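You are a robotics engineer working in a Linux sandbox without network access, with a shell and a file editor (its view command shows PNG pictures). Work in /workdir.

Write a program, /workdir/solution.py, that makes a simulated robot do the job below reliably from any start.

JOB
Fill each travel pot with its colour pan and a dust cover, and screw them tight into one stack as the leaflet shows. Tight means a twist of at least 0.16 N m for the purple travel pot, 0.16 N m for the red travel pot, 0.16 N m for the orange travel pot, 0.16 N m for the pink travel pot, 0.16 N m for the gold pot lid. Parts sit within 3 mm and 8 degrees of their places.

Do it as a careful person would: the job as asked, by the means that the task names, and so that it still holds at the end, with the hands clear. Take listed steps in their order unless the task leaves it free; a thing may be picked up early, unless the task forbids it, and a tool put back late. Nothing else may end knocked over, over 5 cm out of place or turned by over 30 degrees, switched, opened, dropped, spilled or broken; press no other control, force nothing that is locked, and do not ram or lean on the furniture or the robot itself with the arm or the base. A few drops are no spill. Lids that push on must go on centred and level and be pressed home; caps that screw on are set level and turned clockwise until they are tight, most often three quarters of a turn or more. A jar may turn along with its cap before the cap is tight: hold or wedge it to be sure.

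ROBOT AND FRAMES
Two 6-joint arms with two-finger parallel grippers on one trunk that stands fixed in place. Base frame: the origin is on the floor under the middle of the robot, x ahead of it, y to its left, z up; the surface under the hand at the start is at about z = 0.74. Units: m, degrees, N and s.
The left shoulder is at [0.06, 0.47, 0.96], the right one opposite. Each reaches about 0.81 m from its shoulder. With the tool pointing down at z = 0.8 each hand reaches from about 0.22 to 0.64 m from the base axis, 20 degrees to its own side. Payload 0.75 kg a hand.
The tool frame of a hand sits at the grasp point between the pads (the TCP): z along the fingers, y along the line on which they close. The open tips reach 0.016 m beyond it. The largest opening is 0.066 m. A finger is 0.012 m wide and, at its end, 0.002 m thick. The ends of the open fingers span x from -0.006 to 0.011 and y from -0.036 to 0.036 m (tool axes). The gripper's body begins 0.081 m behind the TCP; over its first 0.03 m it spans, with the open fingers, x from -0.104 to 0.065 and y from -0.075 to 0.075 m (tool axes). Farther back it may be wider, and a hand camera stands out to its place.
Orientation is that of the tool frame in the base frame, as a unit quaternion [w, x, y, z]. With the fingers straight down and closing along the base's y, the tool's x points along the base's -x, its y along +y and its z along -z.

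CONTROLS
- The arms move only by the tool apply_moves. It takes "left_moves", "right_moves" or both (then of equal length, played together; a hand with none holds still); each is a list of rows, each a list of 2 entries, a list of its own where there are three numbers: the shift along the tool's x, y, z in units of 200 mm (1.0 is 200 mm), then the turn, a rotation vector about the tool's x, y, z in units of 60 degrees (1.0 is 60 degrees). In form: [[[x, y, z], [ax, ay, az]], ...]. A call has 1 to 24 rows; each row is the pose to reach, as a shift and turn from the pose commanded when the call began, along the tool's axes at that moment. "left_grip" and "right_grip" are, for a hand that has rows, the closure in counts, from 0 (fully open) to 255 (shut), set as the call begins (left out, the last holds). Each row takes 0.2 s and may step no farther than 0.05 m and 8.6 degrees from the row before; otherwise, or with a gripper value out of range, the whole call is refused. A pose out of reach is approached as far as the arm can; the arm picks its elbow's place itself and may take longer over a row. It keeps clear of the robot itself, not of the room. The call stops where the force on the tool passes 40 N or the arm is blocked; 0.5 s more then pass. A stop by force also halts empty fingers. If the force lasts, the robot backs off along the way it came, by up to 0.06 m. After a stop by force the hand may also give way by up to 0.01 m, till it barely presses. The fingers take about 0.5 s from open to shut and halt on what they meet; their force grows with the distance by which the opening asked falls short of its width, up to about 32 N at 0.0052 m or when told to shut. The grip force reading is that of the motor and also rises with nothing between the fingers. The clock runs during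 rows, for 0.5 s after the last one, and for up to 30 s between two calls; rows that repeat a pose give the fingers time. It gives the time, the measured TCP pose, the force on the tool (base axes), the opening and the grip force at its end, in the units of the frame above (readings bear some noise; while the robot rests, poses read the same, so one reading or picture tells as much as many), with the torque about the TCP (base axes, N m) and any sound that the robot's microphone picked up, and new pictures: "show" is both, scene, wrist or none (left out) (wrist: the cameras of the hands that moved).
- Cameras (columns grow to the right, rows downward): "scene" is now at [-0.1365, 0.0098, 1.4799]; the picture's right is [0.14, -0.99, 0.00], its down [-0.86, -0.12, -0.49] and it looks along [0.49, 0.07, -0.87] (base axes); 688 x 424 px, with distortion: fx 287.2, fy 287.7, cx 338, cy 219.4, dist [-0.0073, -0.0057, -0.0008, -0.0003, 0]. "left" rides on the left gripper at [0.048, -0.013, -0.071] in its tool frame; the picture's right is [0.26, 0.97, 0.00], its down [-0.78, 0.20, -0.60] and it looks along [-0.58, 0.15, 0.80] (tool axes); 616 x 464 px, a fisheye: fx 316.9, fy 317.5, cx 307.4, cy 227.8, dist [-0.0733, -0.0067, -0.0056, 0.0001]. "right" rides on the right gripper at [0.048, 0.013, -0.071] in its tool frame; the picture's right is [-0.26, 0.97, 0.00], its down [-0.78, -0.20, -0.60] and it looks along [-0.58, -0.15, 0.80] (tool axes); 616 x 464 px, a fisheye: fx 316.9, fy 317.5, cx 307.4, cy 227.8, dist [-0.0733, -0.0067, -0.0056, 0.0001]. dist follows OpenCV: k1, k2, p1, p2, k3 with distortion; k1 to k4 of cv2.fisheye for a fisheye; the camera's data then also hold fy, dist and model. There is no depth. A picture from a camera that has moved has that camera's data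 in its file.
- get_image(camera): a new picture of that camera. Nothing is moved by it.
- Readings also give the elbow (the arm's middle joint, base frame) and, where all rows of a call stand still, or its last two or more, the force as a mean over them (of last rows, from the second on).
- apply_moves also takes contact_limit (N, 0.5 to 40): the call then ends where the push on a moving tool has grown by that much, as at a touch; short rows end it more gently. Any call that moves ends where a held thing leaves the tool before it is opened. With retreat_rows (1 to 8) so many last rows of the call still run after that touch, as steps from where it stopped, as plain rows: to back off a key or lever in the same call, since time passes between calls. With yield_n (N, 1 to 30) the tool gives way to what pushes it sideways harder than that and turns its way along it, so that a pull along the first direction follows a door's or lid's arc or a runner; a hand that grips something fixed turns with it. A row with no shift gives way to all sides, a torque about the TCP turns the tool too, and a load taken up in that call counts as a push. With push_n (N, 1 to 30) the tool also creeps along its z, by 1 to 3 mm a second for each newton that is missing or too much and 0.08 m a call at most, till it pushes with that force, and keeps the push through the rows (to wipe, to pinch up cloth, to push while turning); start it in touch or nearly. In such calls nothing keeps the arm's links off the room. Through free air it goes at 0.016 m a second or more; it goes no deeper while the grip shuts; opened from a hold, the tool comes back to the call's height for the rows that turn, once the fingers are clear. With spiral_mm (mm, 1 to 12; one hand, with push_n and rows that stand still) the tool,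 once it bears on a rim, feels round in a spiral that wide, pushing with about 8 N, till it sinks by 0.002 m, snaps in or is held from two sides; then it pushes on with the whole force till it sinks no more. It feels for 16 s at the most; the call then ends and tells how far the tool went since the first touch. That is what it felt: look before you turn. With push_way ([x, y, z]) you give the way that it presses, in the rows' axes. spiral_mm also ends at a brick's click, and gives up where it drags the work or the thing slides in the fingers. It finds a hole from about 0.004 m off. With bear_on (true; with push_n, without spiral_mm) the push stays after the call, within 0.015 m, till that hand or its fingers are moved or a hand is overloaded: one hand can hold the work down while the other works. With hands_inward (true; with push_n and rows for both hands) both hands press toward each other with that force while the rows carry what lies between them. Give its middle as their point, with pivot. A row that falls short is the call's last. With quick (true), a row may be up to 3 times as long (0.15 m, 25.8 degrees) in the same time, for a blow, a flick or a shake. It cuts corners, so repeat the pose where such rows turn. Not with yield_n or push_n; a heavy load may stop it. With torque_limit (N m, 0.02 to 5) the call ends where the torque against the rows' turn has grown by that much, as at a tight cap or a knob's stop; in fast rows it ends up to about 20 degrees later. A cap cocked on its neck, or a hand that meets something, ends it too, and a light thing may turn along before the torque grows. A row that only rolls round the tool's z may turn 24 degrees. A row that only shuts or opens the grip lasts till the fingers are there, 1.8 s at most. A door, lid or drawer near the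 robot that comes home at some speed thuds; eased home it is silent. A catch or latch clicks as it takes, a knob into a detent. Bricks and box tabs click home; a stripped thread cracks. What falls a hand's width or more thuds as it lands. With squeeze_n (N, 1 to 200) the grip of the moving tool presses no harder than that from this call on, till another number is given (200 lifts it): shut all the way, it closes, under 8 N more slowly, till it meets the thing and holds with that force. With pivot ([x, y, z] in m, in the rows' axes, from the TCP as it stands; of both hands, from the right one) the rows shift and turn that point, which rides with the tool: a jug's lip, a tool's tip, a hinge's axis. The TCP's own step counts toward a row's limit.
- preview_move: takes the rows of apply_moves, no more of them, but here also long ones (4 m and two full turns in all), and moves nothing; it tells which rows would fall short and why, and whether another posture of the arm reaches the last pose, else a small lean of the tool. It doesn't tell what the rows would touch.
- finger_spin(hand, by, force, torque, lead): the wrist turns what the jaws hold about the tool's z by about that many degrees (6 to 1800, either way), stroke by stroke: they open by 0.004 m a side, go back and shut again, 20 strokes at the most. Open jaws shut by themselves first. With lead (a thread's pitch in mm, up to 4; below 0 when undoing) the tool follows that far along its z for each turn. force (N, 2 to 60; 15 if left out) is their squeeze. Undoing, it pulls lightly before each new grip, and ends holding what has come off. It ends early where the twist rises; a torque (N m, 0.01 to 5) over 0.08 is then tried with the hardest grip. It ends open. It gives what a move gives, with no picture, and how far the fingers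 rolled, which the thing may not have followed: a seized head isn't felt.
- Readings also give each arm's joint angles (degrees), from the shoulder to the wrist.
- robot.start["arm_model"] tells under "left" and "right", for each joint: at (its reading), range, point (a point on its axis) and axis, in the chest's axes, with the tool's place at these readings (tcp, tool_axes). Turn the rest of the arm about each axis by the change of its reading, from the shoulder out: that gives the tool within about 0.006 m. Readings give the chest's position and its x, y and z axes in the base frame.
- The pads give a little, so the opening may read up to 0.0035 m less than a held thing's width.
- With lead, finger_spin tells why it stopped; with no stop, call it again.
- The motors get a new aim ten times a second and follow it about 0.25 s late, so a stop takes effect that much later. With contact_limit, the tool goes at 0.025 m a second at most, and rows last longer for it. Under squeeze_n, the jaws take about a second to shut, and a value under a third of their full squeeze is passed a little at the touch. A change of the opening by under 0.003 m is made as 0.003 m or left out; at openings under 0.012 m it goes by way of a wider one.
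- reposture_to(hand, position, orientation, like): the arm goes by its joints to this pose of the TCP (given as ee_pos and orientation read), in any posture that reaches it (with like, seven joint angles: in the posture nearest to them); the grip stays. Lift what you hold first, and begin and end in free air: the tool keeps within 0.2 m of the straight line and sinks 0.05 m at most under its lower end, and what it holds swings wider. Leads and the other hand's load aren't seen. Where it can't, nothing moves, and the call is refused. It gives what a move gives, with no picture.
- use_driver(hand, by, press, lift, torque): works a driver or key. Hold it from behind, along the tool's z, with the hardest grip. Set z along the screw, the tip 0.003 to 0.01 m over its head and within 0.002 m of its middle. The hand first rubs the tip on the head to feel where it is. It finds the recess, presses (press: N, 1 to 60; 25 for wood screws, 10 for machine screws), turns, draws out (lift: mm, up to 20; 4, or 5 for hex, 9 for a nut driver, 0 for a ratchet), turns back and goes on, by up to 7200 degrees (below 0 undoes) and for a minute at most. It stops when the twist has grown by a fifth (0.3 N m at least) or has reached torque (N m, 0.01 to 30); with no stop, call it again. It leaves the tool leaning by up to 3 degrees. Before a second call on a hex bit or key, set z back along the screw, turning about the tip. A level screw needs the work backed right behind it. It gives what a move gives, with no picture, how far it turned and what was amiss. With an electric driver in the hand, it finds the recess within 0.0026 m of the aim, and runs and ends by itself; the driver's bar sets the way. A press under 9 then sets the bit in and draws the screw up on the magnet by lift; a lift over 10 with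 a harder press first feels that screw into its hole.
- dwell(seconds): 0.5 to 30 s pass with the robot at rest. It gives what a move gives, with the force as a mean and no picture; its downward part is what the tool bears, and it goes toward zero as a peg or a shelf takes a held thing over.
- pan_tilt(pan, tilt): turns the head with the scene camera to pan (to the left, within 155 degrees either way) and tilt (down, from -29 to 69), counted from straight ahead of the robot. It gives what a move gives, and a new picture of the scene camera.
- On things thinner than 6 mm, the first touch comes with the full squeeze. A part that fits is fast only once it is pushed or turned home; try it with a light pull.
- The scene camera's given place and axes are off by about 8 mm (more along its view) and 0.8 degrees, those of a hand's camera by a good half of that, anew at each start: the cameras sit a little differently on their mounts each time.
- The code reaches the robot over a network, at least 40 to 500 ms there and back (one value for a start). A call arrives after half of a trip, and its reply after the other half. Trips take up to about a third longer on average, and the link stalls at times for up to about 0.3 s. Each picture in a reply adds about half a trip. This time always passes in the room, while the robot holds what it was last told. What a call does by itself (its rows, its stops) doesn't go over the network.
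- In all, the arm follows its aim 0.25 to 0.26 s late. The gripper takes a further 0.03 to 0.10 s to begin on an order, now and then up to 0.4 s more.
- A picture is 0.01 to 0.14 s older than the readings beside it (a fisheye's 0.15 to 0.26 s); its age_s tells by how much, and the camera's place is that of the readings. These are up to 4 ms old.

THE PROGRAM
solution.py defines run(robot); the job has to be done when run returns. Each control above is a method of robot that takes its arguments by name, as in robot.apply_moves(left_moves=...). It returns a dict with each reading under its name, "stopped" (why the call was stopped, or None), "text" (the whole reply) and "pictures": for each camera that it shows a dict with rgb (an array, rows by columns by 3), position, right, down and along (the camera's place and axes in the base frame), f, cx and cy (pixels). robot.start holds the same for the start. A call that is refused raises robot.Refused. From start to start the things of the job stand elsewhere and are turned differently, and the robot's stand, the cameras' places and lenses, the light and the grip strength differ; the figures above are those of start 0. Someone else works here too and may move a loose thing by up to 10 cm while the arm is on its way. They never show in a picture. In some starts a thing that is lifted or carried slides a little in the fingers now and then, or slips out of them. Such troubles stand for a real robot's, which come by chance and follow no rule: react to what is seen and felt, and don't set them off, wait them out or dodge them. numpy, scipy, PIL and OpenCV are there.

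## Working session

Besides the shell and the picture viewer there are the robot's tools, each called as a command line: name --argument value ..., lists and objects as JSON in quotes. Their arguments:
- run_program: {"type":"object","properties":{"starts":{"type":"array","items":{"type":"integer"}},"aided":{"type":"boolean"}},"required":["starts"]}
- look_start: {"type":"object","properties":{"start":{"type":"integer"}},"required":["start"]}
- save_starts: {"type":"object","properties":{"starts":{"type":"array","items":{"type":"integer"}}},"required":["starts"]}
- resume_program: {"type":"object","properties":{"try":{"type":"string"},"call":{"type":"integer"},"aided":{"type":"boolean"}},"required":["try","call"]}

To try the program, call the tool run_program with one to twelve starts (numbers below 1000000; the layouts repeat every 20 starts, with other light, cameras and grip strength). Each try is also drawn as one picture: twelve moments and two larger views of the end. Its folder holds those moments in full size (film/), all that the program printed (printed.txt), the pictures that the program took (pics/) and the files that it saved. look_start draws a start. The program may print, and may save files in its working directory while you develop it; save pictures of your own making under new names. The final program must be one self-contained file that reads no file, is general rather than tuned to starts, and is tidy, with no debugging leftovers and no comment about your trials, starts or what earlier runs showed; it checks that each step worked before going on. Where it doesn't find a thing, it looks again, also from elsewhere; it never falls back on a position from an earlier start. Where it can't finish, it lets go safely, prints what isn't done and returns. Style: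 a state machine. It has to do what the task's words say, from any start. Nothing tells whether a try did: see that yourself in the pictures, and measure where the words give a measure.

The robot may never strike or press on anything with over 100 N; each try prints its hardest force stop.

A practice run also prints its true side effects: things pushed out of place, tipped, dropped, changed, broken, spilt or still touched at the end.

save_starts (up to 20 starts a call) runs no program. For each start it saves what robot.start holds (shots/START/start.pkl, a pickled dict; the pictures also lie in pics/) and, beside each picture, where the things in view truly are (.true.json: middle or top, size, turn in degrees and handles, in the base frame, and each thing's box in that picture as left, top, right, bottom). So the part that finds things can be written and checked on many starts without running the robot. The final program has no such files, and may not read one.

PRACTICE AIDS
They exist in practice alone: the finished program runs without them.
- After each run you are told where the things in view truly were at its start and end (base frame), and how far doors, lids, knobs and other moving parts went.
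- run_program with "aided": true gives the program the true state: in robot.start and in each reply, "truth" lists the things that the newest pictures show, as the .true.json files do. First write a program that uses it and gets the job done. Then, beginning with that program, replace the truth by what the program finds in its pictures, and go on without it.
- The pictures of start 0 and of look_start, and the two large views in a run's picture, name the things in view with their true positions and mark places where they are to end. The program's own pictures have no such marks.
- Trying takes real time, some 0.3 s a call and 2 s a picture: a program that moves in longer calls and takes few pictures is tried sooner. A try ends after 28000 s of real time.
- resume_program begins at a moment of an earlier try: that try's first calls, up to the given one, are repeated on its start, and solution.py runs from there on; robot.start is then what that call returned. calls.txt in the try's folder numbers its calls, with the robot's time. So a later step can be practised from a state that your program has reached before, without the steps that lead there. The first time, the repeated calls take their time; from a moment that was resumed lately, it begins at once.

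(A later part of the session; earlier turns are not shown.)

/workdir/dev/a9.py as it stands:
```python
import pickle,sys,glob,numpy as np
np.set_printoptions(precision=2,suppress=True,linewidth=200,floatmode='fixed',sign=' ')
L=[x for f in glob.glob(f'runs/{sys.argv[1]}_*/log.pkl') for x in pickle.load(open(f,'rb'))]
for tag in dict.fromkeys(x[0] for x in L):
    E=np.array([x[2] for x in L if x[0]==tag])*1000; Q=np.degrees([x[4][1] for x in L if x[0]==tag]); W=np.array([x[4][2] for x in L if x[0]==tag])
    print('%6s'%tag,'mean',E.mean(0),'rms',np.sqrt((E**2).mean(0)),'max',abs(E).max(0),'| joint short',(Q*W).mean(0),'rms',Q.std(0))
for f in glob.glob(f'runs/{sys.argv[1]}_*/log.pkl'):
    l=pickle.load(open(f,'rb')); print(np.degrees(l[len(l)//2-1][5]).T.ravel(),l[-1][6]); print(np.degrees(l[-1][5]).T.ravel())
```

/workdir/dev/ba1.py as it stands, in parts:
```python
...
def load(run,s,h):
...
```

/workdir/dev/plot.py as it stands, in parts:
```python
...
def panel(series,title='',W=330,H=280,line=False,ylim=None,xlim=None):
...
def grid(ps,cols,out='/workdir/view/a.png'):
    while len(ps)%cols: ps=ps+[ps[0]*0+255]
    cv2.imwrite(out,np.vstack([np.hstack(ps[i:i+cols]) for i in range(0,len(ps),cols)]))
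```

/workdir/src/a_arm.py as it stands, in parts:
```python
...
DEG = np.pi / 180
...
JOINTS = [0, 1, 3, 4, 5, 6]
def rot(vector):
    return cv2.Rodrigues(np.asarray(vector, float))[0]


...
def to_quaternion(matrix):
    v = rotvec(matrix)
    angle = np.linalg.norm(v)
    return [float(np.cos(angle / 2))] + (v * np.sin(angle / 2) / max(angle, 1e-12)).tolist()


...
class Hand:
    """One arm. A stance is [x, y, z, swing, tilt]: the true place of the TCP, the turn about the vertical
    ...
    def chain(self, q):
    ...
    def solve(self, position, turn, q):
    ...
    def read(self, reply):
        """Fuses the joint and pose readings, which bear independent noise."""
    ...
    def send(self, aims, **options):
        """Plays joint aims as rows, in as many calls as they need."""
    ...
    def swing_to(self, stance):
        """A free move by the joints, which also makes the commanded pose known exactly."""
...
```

run_program --starts '[1,2]'

```text
start 1: the program ran to its end; ended at 404 s after 188 calls; force stops 0; side effects: none; picture: runs/012_start1/film.png
truly, at the start (base frame, m): black balm pot middle [0.333, -0.113, 0.756], turned 122.0 degrees; purple colour pan middle [0.607, 0.036, 0.745], turned -15.0 degrees; dust cover middle [0.66, -0.095, 0.745], turned 35.0 degrees; red colour pan middle [0.345, 0.083, 0.745], turned -162.0 degrees; dust cover middle [0.568, -0.051, 0.745], turned -90.0 degrees; orange colour pan middle [0.552, -0.131, 0.745], turned -5.0 degrees; dust cover middle [0.376, -0.342, 0.745], turned -83.0 degrees; pink colour pan middle [0.454, -0.28, 0.745], turned 142.0 degrees; dust cover middle [0.344, -0.257, 0.745], turned 16.0 degrees; purple travel pot middle [0.475, -0.154, 0.756],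 turned -106.0 degrees; red travel pot middle [0.359, 0.001, 0.756], turned 175.0 degrees; orange travel pot middle [0.63, -0.19, 0.756], turned -85.0 degrees; pink travel pot middle [0.447, 0.068, 0.756], turned 173.0 degrees; gold pot lid middle [0.449, -0.073, 0.746], turned -124.0 degrees; micellar water bottle middle [0.378, -0.47, 0.791], turned -90.0 degrees; white bottle cap middle [0.448, -0.47, 0.749], turned -90.0 degrees
truly, at the end (base frame, m): black balm pot middle [0.333, -0.113, 0.756], turned 122.0 degrees; purple colour pan middle [0.607, 0.036, 0.745], turned -15.0 degrees; dust cover middle [0.66, -0.095, 0.745], turned 35.0 degrees; red colour pan middle [0.345, 0.083, 0.745], turned -162.0 degrees; dust cover middle [0.568, -0.051, 0.745], turned -90.0 degrees; orange colour pan middle [0.552, -0.131, 0.745], turned -5.0 degrees; dust cover middle [0.376, -0.342, 0.745], turned -83.0 degrees; pink colour pan middle [0.454, -0.28, 0.745], turned 142.0 degrees; dust cover middle [0.344, -0.257, 0.745], turned 16.0 degrees; purple travel pot middle [0.475, -0.154, 0.756], turned -106.0 degrees; red travel pot middle [0.359, 0.001, 0.756], turned 175.0 degrees; orange travel pot middle [0.63, -0.19, 0.756], turned -85.0 degrees; pink travel pot middle [0.447, 0.068, 0.756], turned 173.0 degrees; gold pot lid middle [0.449, -0.073, 0.746], turned -124.0 degrees; micellar water bottle middle [0.378, -0.47, 0.791], turned -90.0 degrees; white bottle cap middle [0.448, -0.47, 0.749], turned -90.0 degrees

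start 2: the program ran to its end; ended at 453 s after 188 calls; force stops 0; side effects: none; picture: runs/012_start2/film.png
truly, at the start (base frame, m): black balm pot middle [0.527, -0.206, 0.756], turned 162.0 degrees; purple colour pan middle [0.48, 0.055, 0.745], turned 74.0 degrees; dust cover middle [0.416, 0.056, 0.745], turned 34.0 degrees; red colour pan middle [0.304, 0.079, 0.745], turned 124.0 degrees; dust cover middle [0.571, -0.033, 0.745], turned -93.0 degrees; orange colour pan middle [0.363, -0.187, 0.745], turned 141.0 degrees; dust cover middle [0.364, -0.264, 0.745], turned -1.0 degrees; pink colour pan middle [0.48, -0.081, 0.745], turned 73.0 degrees; dust cover middle [0.486, -0.012, 0.745], turned 145.0 degrees; purple travel pot middle [0.346, -0.089, 0.756], turned -2.0 degrees; red travel pot middle [0.471, 0.219, 0.756], turned -118.0 degrees; orange travel pot middle [0.569, 0.17, 0.756], turned -58.0 degrees; pink travel pot middle [0.371, 0.207, 0.756], turned 70.0 degrees; gold pot lid middle [0.462, 0.132, 0.746], turned -130.0 degrees; micellar water bottle middle [0.328, -0.32, 0.791], turned -90.0 degrees; white bottle cap middle [0.398, -0.32, 0.749], turned -90.0 degrees
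truly, at the end (base frame, m): black balm pot middle [0.527, -0.206, 0.756], turned 162.0 degrees; purple colour pan middle [0.48, 0.055, 0.745], turned 74.0 degrees; dust cover middle [0.416, 0.056, 0.745], turned 34.0 degrees; red colour pan middle [0.304, 0.079, 0.745], turned 124.0 degrees; dust cover middle [0.571, -0.033, 0.745], turned -93.0 degrees; orange colour pan middle [0.363, -0.187, 0.745], turned 141.0 degrees; dust cover middle [0.364, -0.264, 0.745], turned -1.0 degrees; pink colour pan middle [0.48, -0.081, 0.745], turned 73.0 degrees; dust cover middle [0.486, -0.012, 0.745], turned 145.0 degrees; purple travel pot middle [0.346, -0.089, 0.756], turned -2.0 degrees; red travel pot middle [0.471, 0.219, 0.756], turned -118.0 degrees; orange travel pot middle [0.569, 0.17, 0.756], turned -58.0 degrees; pink travel pot middle [0.371, 0.207, 0.756], turned 70.0 degrees; gold pot lid middle [0.462, 0.132, 0.746], turned -130.0 degrees; micellar water bottle middle [0.328, -0.32, 0.791], turned -90.0 degrees; white bottle cap middle [0.398, -0.32, 0.749], turned -90.0 degrees
```

```bash
cd /workdir; python3 dev/a9.py 012
```

```text
   far mean [ 0.17  0.26  0.01] rms [ 1.01  0.72  0.99] max [ 2.37  1.66  1.87] | joint short [ 0.02 -0.07 -0.13 -0.01  0.01 -0.01] rms [ 0.10  0.17  0.21  0.12  0.24  0.18]
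  fix1 mean [-0.21 -0.13 -0.14] rms [ 0.82  0.71  1.44] max [ 2.40  1.54  4.85] | joint short [-0.01 -0.02 -0.11  0.01 -0.12 -0.05] rms [ 0.06  0.12  0.24  0.08  0.23  0.19]
  fix2 mean [-0.25 -0.18  0.37] rms [ 0.69  0.65  1.47] max [ 1.77  1.52  3.69] | joint short [ 0.01  0.05 -0.01  0.01 -0.06  0.04] rms [ 0.04  0.10  0.23  0.08  0.25  0.13]
  down mean [ 0.31 -0.17  0.53] rms [ 0.77  0.74  1.33] max [ 1.95  1.84  3.66] | joint short [ 0.01 -0.03  0.10 -0.01  0.10 -0.01] rms [ 0.07  0.16  0.26  0.11  0.16  0.14]
  step mean [-0.02  0.00 -0.29] rms [ 0.77  0.68  1.04] max [ 1.69  1.68  2.29] | joint short [ 0.00  0.00 -0.08 -0.01 -0.05 -0.00] rms [ 0.06  0.13  0.22  0.10  0.19  0.14]
 step2 mean [-0.09  0.06  0.14] rms [ 0.64  0.66  1.20] max [ 1.60  1.51  3.56] | joint short [ 0.01  0.02 -0.07  0.01 -0.02 -0.05] rms [ 0.07  0.15  0.23  0.09  0.26  0.17]
  fix3 mean [ 0.02  0.12  0.26] rms [ 0.66  0.66  1.14] max [ 1.95  1.33  3.69] | joint short [ 0.01 -0.03 -0.02 -0.01 -0.08  0.03] rms [ 0.06  0.13  0.22  0.11  0.26  0.17]
 creep mean [ 0.19 -0.05  0.42] rms [ 0.27  0.26  0.52] max [ 0.70  0.71  1.49] | joint short [ 0.01 -0.03 -0.02 -0.01 -0.08  0.03] rms [ 0.06  0.13  0.22  0.11  0.26  0.17]
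    up mean [ 0.11 -0.14 -0.10] rms [ 0.88  0.88  1.64] max [ 2.37  2.39  8.87] | joint short [ 0.00 -0.03  0.02  0.02  0.14  0.00] rms [ 0.10  0.16  0.25  0.10  0.22  0.19]
[-0.05  0.03  0.10 -0.15 -0.14  0.17 -0.03 -0.07 -0.26 -0.15 -0.09 -0.17] 448.0
[-0.04  0.01 -0.19  0.03  0.12  0.11 -0.11 -0.06 -0.28 -0.22 -0.11 -0.16]
[-0.00 -0.06 -0.18  0.06  0.18  0.00 -0.04 -0.13 -0.09 -0.17  0.03 -0.08] 398.6
[-0.06  0.19 -0.37  0.00  0.11 -0.03 -0.00 -0.18 -0.03 -0.13 -0.01 -0.06]
```

```bash
cd /workdir; cat > dev/a9b.py <<'EOF'
import pickle,sys,glob,numpy as np
sys.path.insert(0,'dev')
from plot import *
ps=[]
Ls=[[x for x in pickle.load(open(f,'rb')) if x[1]==h and x[0] in('fix1','fix2','fix3','step','step2')] for f in glob.glob(f'runs/{sys.argv[1]}_*/log.pkl') for h in('left','right')]
for j in range(6):
    S=[]
    for L in Ls:
        d=np.degrees([[x[4][0][j],x[4][0][j]-x[4][1][j]] for x in L]); S.append((d[:,0],d[:,1]))
    ps.append(panel(S,f'j{j} moved vs asked',W=480,H=440,xlim=(-.9,.9),ylim=(-.9,.9)))
grid(ps,3)
EOF
python3 dev/a9b.py 012
```

```text
(no output)
```

View /workdir/view/a.png

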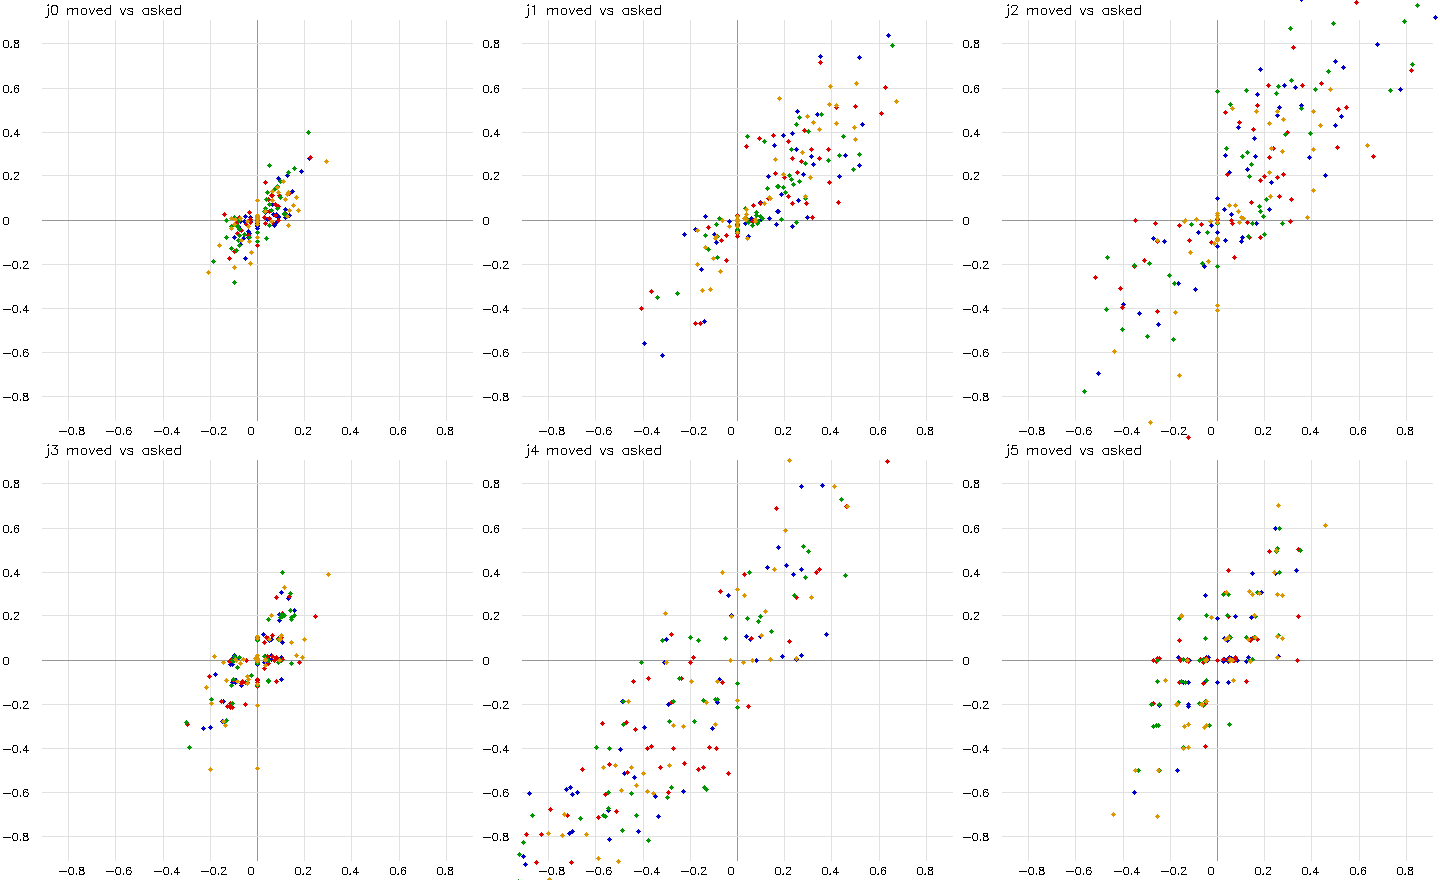

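```bash
cd /workdir; cat > dev/e10.py <<'EOF'
import pickle,time
def run(robot):
    h=Hand(robot,'right'); log=[]
    Hand(robot,'left').swing_to([0.25,0.4,1.02,0,0])
    h.swing_to([0.42,-0.12,0.88,0,0])
    for n in (1,6):
      for j,st in ((0,0.05),(5,0.1),(4,0.1),(2,0.15)):
        a0=h.aim.copy()
        for k in list(range(1,13))+[12]*4+list(range(11,-9,-1))+list(range(-7,1)):
            a=a0.copy(); a[j]+=k*st*DEG
            h.send([a]*n); log.append((n,j,a,h.q,np.array(h.reply['right_joint angles'])[JOINTS]))
    pickle.dump(log,open('log.pkl','wb'))
EOF
cat src/a_arm.py dev/e10.py > solution.py
cat > dev/a10.py <<'EOF'
import pickle,sys,glob,numpy as np
sys.path.insert(0,'dev')
from plot import *
L=pickle.load(open(glob.glob(f'runs/{sys.argv[1]}_*/log.pkl')[0],'rb'));ps=[]
for n in (1,6):
    for j in (0,5,4,2):
        X=[x for x in L if x[0]==n and x[1]==j]; a=np.degrees([x[2] for x in X]); q=np.degrees([x[3] for x in X]); t=np.arange(len(X))
        ps.append(panel([(t,a[:,j]-a[0,j])]+[(t,q[:,k]-q[0,k]) for k in [j]+[k for k in range(6) if k!=j]],f'rows {n} j{j}',W=370,H=420,line=True))
grid(ps,4)
EOF
```

```text
(no output)
```

run_program --starts '[1]' --aided true

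```text
start 1: the program ran to its end; ended at 466 s after 354 calls; force stops 0; side effects: none; picture: runs/013_start1/film.png
truly, at the start (base frame, m): black balm pot middle [0.333, -0.113, 0.756], turned 122.0 degrees; purple colour pan middle [0.607, 0.036, 0.745], turned -15.0 degrees; dust cover middle [0.66, -0.095, 0.745], turned 35.0 degrees; red colour pan middle [0.345, 0.083, 0.745], turned -162.0 degrees; dust cover middle [0.568, -0.051, 0.745], turned -90.0 degrees; orange colour pan middle [0.552, -0.131, 0.745], turned -5.0 degrees; dust cover middle [0.376, -0.342, 0.745], turned -83.0 degrees; pink colour pan middle [0.454, -0.28, 0.745], turned 142.0 degrees; dust cover middle [0.344, -0.257, 0.745], turned 16.0 degrees; purple travel pot middle [0.475, -0.154, 0.756], turned -106.0 degrees; red travel pot middle [0.359, 0.001, 0.756], turned 175.0 degrees; orange travel pot middle [0.63, -0.19, 0.756], turned -85.0 degrees; pink travel pot middle [0.447, 0.068, 0.756], turned 173.0 degrees; gold pot lid middle [0.449, -0.073, 0.746], turned -124.0 degrees; micellar water bottle middle [0.378, -0.47, 0.791], turned -90.0 degrees; white bottle cap middle [0.448, -0.47, 0.749], turned -90.0 degrees
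truly, at the end (base frame, m): black balm pot middle [0.333, -0.113, 0.756], turned 122.0 degrees; purple colour pan middle [0.607, 0.036, 0.745], turned -15.0 degrees; dust cover middle [0.66, -0.095, 0.745], turned 35.0 degrees; red colour pan middle [0.345, 0.083, 0.745], turned -162.0 degrees; dust cover middle [0.568, -0.051, 0.745], turned -90.0 degrees; orange colour pan middle [0.552, -0.131, 0.745], turned -5.0 degrees; dust cover middle [0.376, -0.342, 0.745], turned -83.0 degrees; pink colour pan middle [0.454, -0.28, 0.745], turned 142.0 degrees; dust cover middle [0.344, -0.257, 0.745], turned 16.0 degrees; purple travel pot middle [0.475, -0.154, 0.756], turned -106.0 degrees; red travel pot middle [0.359, 0.001, 0.756], turned 175.0 degrees; orange travel pot middle [0.63, -0.19, 0.756], turned -85.0 degrees; pink travel pot middle [0.447, 0.068, 0.756], turned 173.0 degrees; gold pot lid middle [0.449, -0.073, 0.746], turned -124.0 degrees; micellar water bottle middle [0.378, -0.47, 0.791], turned -90.0 degrees; white bottle cap middle [0.448, -0.47, 0.749], turned -90.0 degrees
```

```bash
cd /workdir; python3 dev/a10.py 013
```

```text
(no output)
```

View /workdir/view/a.png

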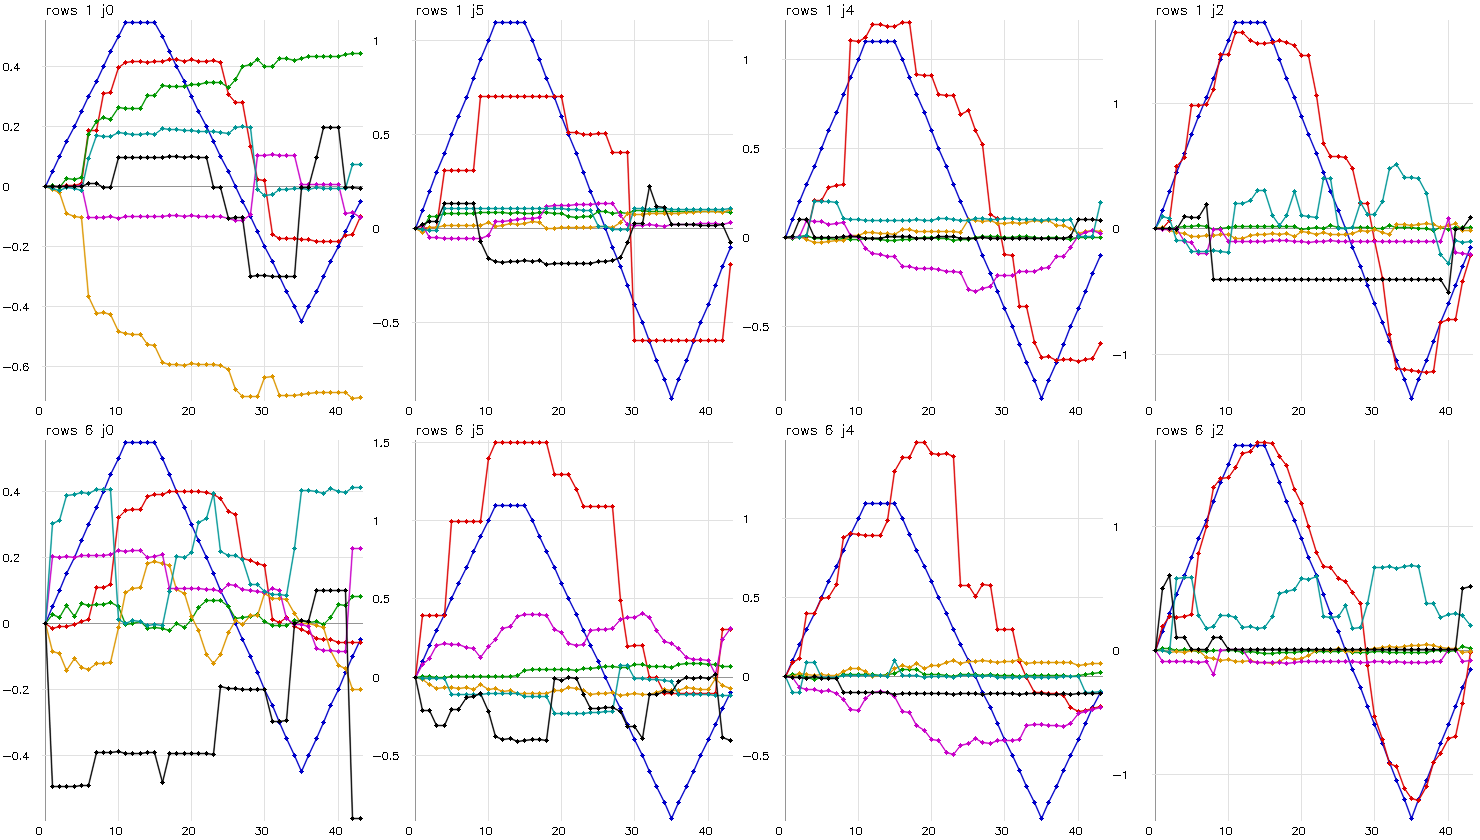

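```bash
cd /workdir; python3 - <<'EOF'
import pickle,numpy as np
L=pickle.load(open('runs/007_start1/log.pkl','rb'))
for name in ('z','rad'):
    X=np.array([r['right_joint angles'] for t,r,c in L if t==name])
    for j in (0,4,6): print(name,j,' '.join('%.1f'%v for v in X[:76,j]-X[0,j]).replace('-0.0','0').replace('0.0','0'))
L=pickle.load(open('runs/013_start1/log.pkl','rb'))
X=[x for x in L if x[0]==6 and x[1]==0]
for j in range(6): print(j,'lag',' '.join('%.1f'%(np.degrees(x[2][j])-x[4][j]) for x in X))
EOF
sed -n 1,12p runs/013_start1/calls.txt; sed -n 200,206p runs/013_start1/calls.txt
```

```text
z 0 0 0 0 0 0 0 -0.1 -0.1 -0.1 -0.1 -0.1 -0.1 -0.1 -0.1 -0.1 -0.1 -0.1 -0.1 -0.1 -0.1 -0.1 -0.1 -0.1 -0.1 -0.1 -0.1 -0.1 -0.1 -0.1 -0.1 -0.1 -0.1 -0.1 -0.1 -0.1 -0.1 -0.1 -0.1 -12.3 -12.3 -12.3 -12.3 -12.3 -12.3 -12.3 -12.3 -12.3 -12.3 -12.3 -12.3 -12.3 -12.3 -12.3 -12.3 -12.3 -12.3 -12.3 -12.3 -12.3 -12.3 -12.3 -12.3 -12.3 -12.3 -12.3 -12.3 -12.3 -12.3 -12.3 -12.3 -12.3 -12.3 -12.3 -12.3 -12.3 -12.3
z 4 0 0 0 0 0 0 0 0 0 0 0 0 0 0 0 0 0 0 0 0 0 0 0 0 0 0 0.1 0.1 0.1 0.1 0.1 0.1 0.1 0.1 0.1 0.1 0.1 0.1 0 0 0 0 0 0.1 0.1 0.1 0.1 0.1 0.1 0.1 0.1 0.1 0.1 0.1 0.1 0.1 0.1 0.1 0.1 0.1 0.1 0.1 0.1 0.1 0.1 0.1 0.1 0.1 0.1 0.1 0.1 0.1 0.1 0.1 0.1 0.1
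z 6 0 0 0 0 0 0 0 0 0 0 0 0 0 0 0 0 0 0 0 0 0 0 0 0 0 0 0 0 0 0 0 0 0 0 0 0 0 0 0.2 0.2 0.2 0.2 0.2 0.2 0.2 0.2 0.2 0.2 0.2 0.2 0.2 0.2 0.2 0.2 0.2 0.2 0.2 0.2 0.2 0.2 0.2 0.1 0.2 0.1 0.1 0.2 0.1 0.1 0.1 0.2 0.1 0.1 0.1 0.1 0.1 0.1
rad 0 0 0 0 0 0 0 0 0 0 0 0 0 0 0 0 0 0 0 0 0 0 0 0 0 0 0 0 0 0 0 0 0 0 0 0 0 0 0 -12.2 -12.2 -12.2 -12.2 -12.2 -12.2 -12.2 -12.2 -12.2 -12.2 -12.2 -12.2 -12.2 -12.2 -12.2 -12.2 -12.2 -12.2 -12.2 -12.2 -12.2 -12.2 -12.2 -12.2 -12.2 -12.1 -12.2 -12.1 -12.1 -12.1 -12.1 -12.1 -12.1 -12.1 -12.1 -12.1 -12.1 -12.1
rad 4 0 0 0 0 0 0 0 0 0 0 0 0 0 0 0 0 0 0 0 0 0 0 0 0 0 0 0 0 0 0 0 0 0 0 0 0 0 0 0 0 0 0 0 0 0 0 0 0 0 0 0 0 0 0 0 0 0 0 0 0 0 0 0 0 0 0 0 0 0 0 0 0 0 0 0 0
rad 6 0 0 0 0 0 0 0 0 0 0 0 0 0 0 0 0 0 0 0 0 0 0 0 0 0 0 0 0 0 0 0 0 0 0 0 0 0 0 0.1 0.1 0.1 0.1 0.1 0.1 0.1 0.1 0 0 0 0 0 0 0 0 0 0 0 0 0 0 0 0 0 0.1 0.1 0.1 0.1 0.1 0.1 0.1 0.1 0.1 0.1 0.1 0 0
0 lag 0.0 0.1 0.1 0.2 0.2 0.3 0.3 0.3 0.3 0.4 0.2 0.3 0.3 0.3 0.2 0.2 0.1 0.1 0.0 -0.0 -0.1 -0.1 -0.2 -0.2 -0.3 -0.2 -0.3 -0.2 -0.3 -0.3 -0.4 -0.2 -0.3 -0.3 -0.4 -0.4 -0.4 -0.2 -0.2 -0.1 -0.1 -0.0 0.0 0.1
1 lag -0.9 -0.9 -0.9 -1.0 -0.9 -1.0 -1.0 -1.0 -1.0 -1.0 -1.0 -0.9 -0.9 -0.9 -0.9 -0.9 -0.9 -0.9 -0.9 -0.9 -0.9 -1.0 -1.0 -1.0 -1.0 -1.0 -0.9 -0.9 -0.9 -0.9 -0.9 -0.9 -0.9 -0.9 -0.9 -0.9 -0.9 -0.9 -0.9 -0.9 -1.0 -1.0 -1.0 -1.0
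2 lag -0.4 -0.3 -0.3 -0.3 -0.3 -0.3 -0.3 -0.3 -0.3 -0.3 -0.4 -0.5 -0.5 -0.5 -0.6 -0.6 -0.6 -0.6 -0.5 -0.5 -0.4 -0.4 -0.3 -0.3 -0.3 -0.4 -0.4 -0.4 -0.4 -0.4 -0.5 -0.5 -0.5 -0.5 -0.4 -0.4 -0.4 -0.4 -0.4 -0.3 -0.3 -0.3 -0.2 -0.2
3 lag 0.1 -0.1 -0.1 -0.1 -0.1 -0.1 -0.1 -0.1 -0.1 -0.1 -0.1 -0.1 -0.1 -0.1 -0.1 -0.1 -0.1 0.0 0.0 0.0 0.0 0.0 0.0 0.0 0.0 0.0 0.0 0.0 0.0 0.0 0.0 0.0 0.0 0.1 0.1 0.1 0.1 0.2 0.2 0.2 0.2 0.2 -0.1 -0.1
4 lag 0.3 -0.0 -0.0 -0.1 -0.1 -0.1 -0.1 -0.1 -0.1 -0.1 0.3 0.3 0.3 0.3 0.3 0.3 0.3 0.2 0.1 0.1 0.1 -0.0 -0.0 -0.1 0.1 0.1 0.1 0.1 0.2 0.2 0.2 0.2 0.2 0.2 0.1 -0.1 -0.1 -0.1 -0.1 -0.1 -0.1 -0.1 -0.1 -0.1
5 lag -0.2 0.3 0.3 0.3 0.3 0.3 0.3 0.2 0.2 0.2 0.2 0.2 0.2 0.2 0.2 0.2 0.3 0.2 0.2 0.2 0.2 0.2 0.2 0.2 -0.0 -0.0 -0.0 -0.0 -0.0 -0.0 -0.0 0.1 0.1 0.1 -0.2 -0.2 -0.2 -0.3 -0.3 -0.3 -0.3 -0.3 0.4 0.4
1 2.3 s reposture_to
2 3.7 s reposture_to
3 4.5 s apply_moves
4 5.3 s apply_moves
5 6.1 s apply_moves
6 6.9 s apply_moves
7 7.7 s apply_moves
8 8.6 s apply_moves
9 9.4 s apply_moves
10 10.2 s apply_moves
11 11.0 s apply_moves
12 11.8 s apply_moves
200 186.6 s apply_moves
201 188.4 s apply_moves
202 190.2 s apply_moves
203 192.0 s apply_moves
204 193.8 s apply_moves
205 195.6 s apply_moves
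206 197.4 s apply_moves
```

```bash
cd /workdir; cat > dev/e11.py <<'EOF'
import pickle,time
def run(robot):
    h=Hand(robot,'right'); log=[]
    Hand(robot,'left').swing_to([0.25,0.4,1.02,0,0])
    for name,n,t,w,kw in (('zero1',1,[0,0,0],[0,0,0],{}),('zero6',6,[0,0,0],[0,0,0],{}),('z.3',1,[0,0,.3],[0,0,0],{}),('z1',1,[0,0,1],[0,0,0],{}),('z2',1,[0,0,2],[0,0,0],{}),('z2x4',4,[0,0,2],[0,0,0],{}),
                       ('roll.1',1,[0,0,0],[0,0,.1],{}),('roll2',1,[0,0,0],[0,0,2],{}),('y.3',1,[0,.3,0],[0,0,0],{}),('y2',1,[0,2,0],[0,0,0],{}),('z2roll.1',1,[0,0,2],[0,0,.1],{}),('x2',1,[2,0,0],[0,0,0],{})):
        h.swing_to([0.42,-0.12,0.90,0,0]); robot.dwell(seconds=2)
        p,R,_,_=h.chain(h.aim); a=h.aim
        for k in range(25):
            r=robot.apply_moves(right_moves=[[[x/200 for x in t],[x/60 for x in w]]]*n,**kw); h.read(r)
            p=p+R@np.array(t)/1000; R=R@rot(np.array(w)*DEG); a=h.solve(p,R,a); log.append((name,a,h.q))
    pickle.dump(log,open('log.pkl','wb'))
EOF
cat src/a_arm.py dev/e11.py > solution.py
cat > dev/a11.py <<'EOF'
import pickle,sys,glob,numpy as np
sys.path.insert(0,'dev')
from plot import *
L=pickle.load(open(glob.glob(f'runs/{sys.argv[1]}_*/log.pkl')[0],'rb'));ps=[]
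for n in dict.fromkeys(x[0] for x in L):
    X=[x for x in L if x[0]==n]; d=np.degrees([x[1]-x[2] for x in X]); t=np.arange(len(X))
    ps.append(panel([(t,d[:,k]+(0.8 if k==1 else 0)) for k in range(6)],n+' lag b0 r1 g2 o3 m4 c5',W=370,H=300,line=True,ylim=(-1,1)))
grid(ps,4)
EOF
```

```text
(no output)
```

run_program --starts '[1]' --aided true

```text
start 1: the program ran to its end; ended at 329 s after 325 calls; force stops 0; side effects: none; picture: runs/014_start1/film.png
truly, at the start (base frame, m): black balm pot middle [0.333, -0.113, 0.756], turned 122.0 degrees; purple colour pan middle [0.607, 0.036, 0.745], turned -15.0 degrees; dust cover middle [0.66, -0.095, 0.745], turned 35.0 degrees; red colour pan middle [0.345, 0.083, 0.745], turned -162.0 degrees; dust cover middle [0.568, -0.051, 0.745], turned -90.0 degrees; orange colour pan middle [0.552, -0.131, 0.745], turned -5.0 degrees; dust cover middle [0.376, -0.342, 0.745], turned -83.0 degrees; pink colour pan middle [0.454, -0.28, 0.745], turned 142.0 degrees; dust cover middle [0.344, -0.257, 0.745], turned 16.0 degrees; purple travel pot middle [0.475, -0.154, 0.756], turned -106.0 degrees; red travel pot middle [0.359, 0.001, 0.756], turned 175.0 degrees; orange travel pot middle [0.63, -0.19, 0.756], turned -85.0 degrees; pink travel pot middle [0.447, 0.068, 0.756], turned 173.0 degrees; gold pot lid middle [0.449, -0.073, 0.746], turned -124.0 degrees; micellar water bottle middle [0.378, -0.47, 0.791], turned -90.0 degrees; white bottle cap middle [0.448, -0.47, 0.749], turned -90.0 degrees
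truly, at the end (base frame, m): black balm pot middle [0.333, -0.113, 0.756], turned 122.0 degrees; purple colour pan middle [0.607, 0.036, 0.745], turned -15.0 degrees; dust cover middle [0.66, -0.095, 0.745], turned 35.0 degrees; red colour pan middle [0.345, 0.083, 0.745], turned -162.0 degrees; dust cover middle [0.568, -0.051, 0.745], turned -90.0 degrees; orange colour pan middle [0.552, -0.131, 0.745], turned -5.0 degrees; dust cover middle [0.376, -0.342, 0.745], turned -83.0 degrees; pink colour pan middle [0.454, -0.28, 0.745], turned 142.0 degrees; dust cover middle [0.344, -0.257, 0.745], turned 16.0 degrees; purple travel pot middle [0.475, -0.154, 0.756], turned -106.0 degrees; red travel pot middle [0.359, 0.001, 0.756], turned 175.0 degrees; orange travel pot middle [0.63, -0.19, 0.756], turned -85.0 degrees; pink travel pot middle [0.447, 0.068, 0.756], turned 173.0 degrees; gold pot lid middle [0.449, -0.073, 0.746], turned -124.0 degrees; micellar water bottle middle [0.378, -0.47, 0.791], turned -90.0 degrees; white bottle cap middle [0.448, -0.47, 0.749], turned -90.0 degrees
```

```bash
cd /workdir; python3 dev/a11.py 014
```

```text
(no output)
```

View /workdir/view/a.png

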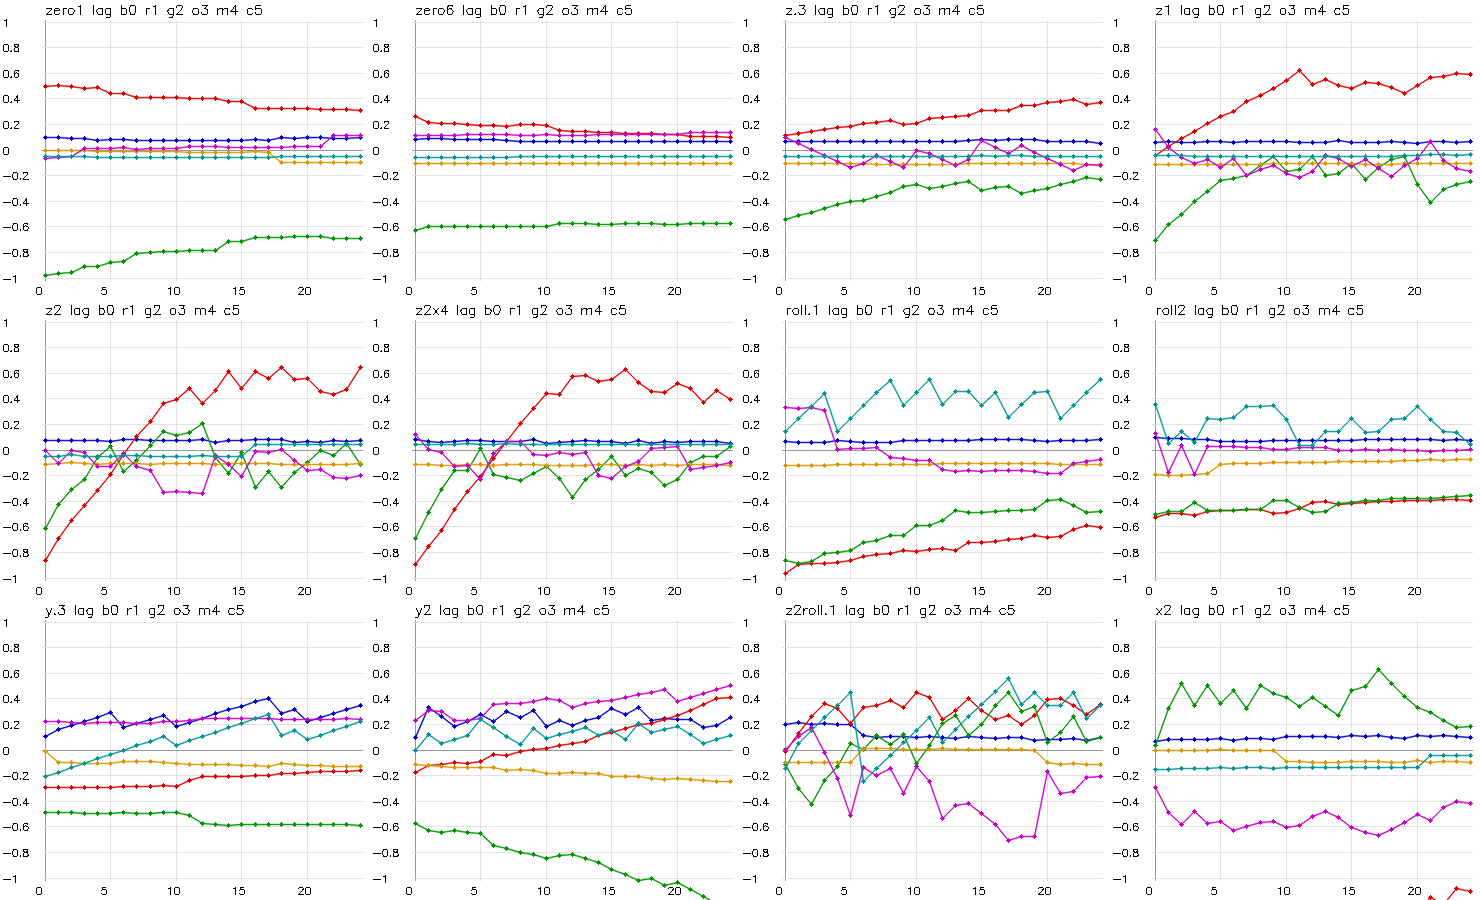

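```bash
cd /workdir; cat > dev/e12.py <<'EOF'
import pickle,time
def run(robot):
    h=Hand(robot,'right'); log=[]
    Hand(robot,'left').swing_to([0.25,0.4,1.02,0,0])
    D=np.array([0.3,0.3,-0.5,0.3,0.4,0.5])*DEG
    for name in ('rep','rep small','1 row','ramp6','hold6','hold20','contact','x only','x hold12'):
        h.swing_to([0.40,-0.18,0.90,0,0]); robot.dwell(seconds=2); t0=h.reply['clock']
        p,R,_,_=h.chain(h.aim); a=h.aim
        for k in range(24):
            a=h.aim+D*(0.15 if 'small' in name else 1)
            if name.startswith('rep'):
                p,R,_,_=h.chain(a); h.read(robot.reposture_to(hand='right',position=p.tolist(),orientation=to_quaternion(R),like=np.insert(a/DEG,2,0).tolist())); h.aim=a
                h.read(robot.dwell(seconds=0.5))
            elif name=='1 row': h.send([a])
            elif name=='ramp6': h.send([h.aim+D*i/6 for i in range(1,7)])
            elif name=='hold6': h.send([a]*6)
            elif name=='hold20': h.send([a]*20)
            elif name=='contact': h.send([a],contact_limit=30)
            else:
                t=np.array([1,2.5,1.5])/1000; p=p+R@t; a=h.solve(p,R,h.aim); h.aim=a
                h.read(robot.apply_moves(right_moves=[[(t/0.2).tolist(),[0,0,0]]]*(12 if 'hold' in name else 1)))
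            log.append((name,a,h.q))
        print(name,h.reply['clock']-t0)
    pickle.dump(log,open('log.pkl','wb'))
EOF
cat src/a_arm.py dev/e12.py > solution.py; sed -i 's/grid(ps,4)/grid(ps,3)/; s/W=370/W=480/' dev/a11.py
```

```text
(no output)
```

run_program --starts '[1]' --aided true

```text
start 1: the program ran to its end; ended at 456 s after 283 calls; force stops 0; side effects: none; picture: runs/015_start1/film.png
truly, at the start (base frame, m): black balm pot middle [0.333, -0.113, 0.756], turned 122.0 degrees; purple colour pan middle [0.607, 0.036, 0.745], turned -15.0 degrees; dust cover middle [0.66, -0.095, 0.745], turned 35.0 degrees; red colour pan middle [0.345, 0.083, 0.745], turned -162.0 degrees; dust cover middle [0.568, -0.051, 0.745], turned -90.0 degrees; orange colour pan middle [0.552, -0.131, 0.745], turned -5.0 degrees; dust cover middle [0.376, -0.342, 0.745], turned -83.0 degrees; pink colour pan middle [0.454, -0.28, 0.745], turned 142.0 degrees; dust cover middle [0.344, -0.257, 0.745], turned 16.0 degrees; purple travel pot middle [0.475, -0.154, 0.756], turned -106.0 degrees; red travel pot middle [0.359, 0.001, 0.756], turned 175.0 degrees; orange travel pot middle [0.63, -0.19, 0.756], turned -85.0 degrees; pink travel pot middle [0.447, 0.068, 0.756], turned 173.0 degrees; gold pot lid middle [0.449, -0.073, 0.746], turned -124.0 degrees; micellar water bottle middle [0.378, -0.47, 0.791], turned -90.0 degrees; white bottle cap middle [0.448, -0.47, 0.749], turned -90.0 degrees
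truly, at the end (base frame, m): black balm pot middle [0.333, -0.113, 0.756], turned 122.0 degrees; purple colour pan middle [0.607, 0.036, 0.745], turned -15.0 degrees; dust cover middle [0.66, -0.095, 0.745], turned 35.0 degrees; red colour pan middle [0.345, 0.083, 0.745], turned -162.0 degrees; dust cover middle [0.568, -0.051, 0.745], turned -90.0 degrees; orange colour pan middle [0.552, -0.131, 0.745], turned -5.0 degrees; dust cover middle [0.376, -0.342, 0.745], turned -83.0 degrees; pink colour pan middle [0.454, -0.28, 0.745], turned 142.0 degrees; dust cover middle [0.344, -0.257, 0.745], turned 16.0 degrees; purple travel pot middle [0.475, -0.154, 0.756], turned -106.0 degrees; red travel pot middle [0.359, 0.001, 0.756], turned 175.0 degrees; pink travel pot middle [0.447, 0.068, 0.756], turned 173.0 degrees; gold pot lid middle [0.449, -0.073, 0.746], turned -124.0 degrees; micellar water bottle middle [0.378, -0.47, 0.791], turned -90.0 degrees; white bottle cap middle [0.448, -0.47, 0.749], turned -90.0 degrees; pink lip cream middle [0.513, 0.505, 0.773], turned -98.0 degrees
rep 48.9
rep small 48.8
1 row 22.30000000000001
ramp6 46.099999999999994
hold6 46.099999999999994
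hold20 113.4
contact 22.100000000000023
x only 22.099999999999966
x hold12 74.89999999999998
```

```bash
cd /workdir; python3 dev/a11.py 015
```

```text
(no output)
```

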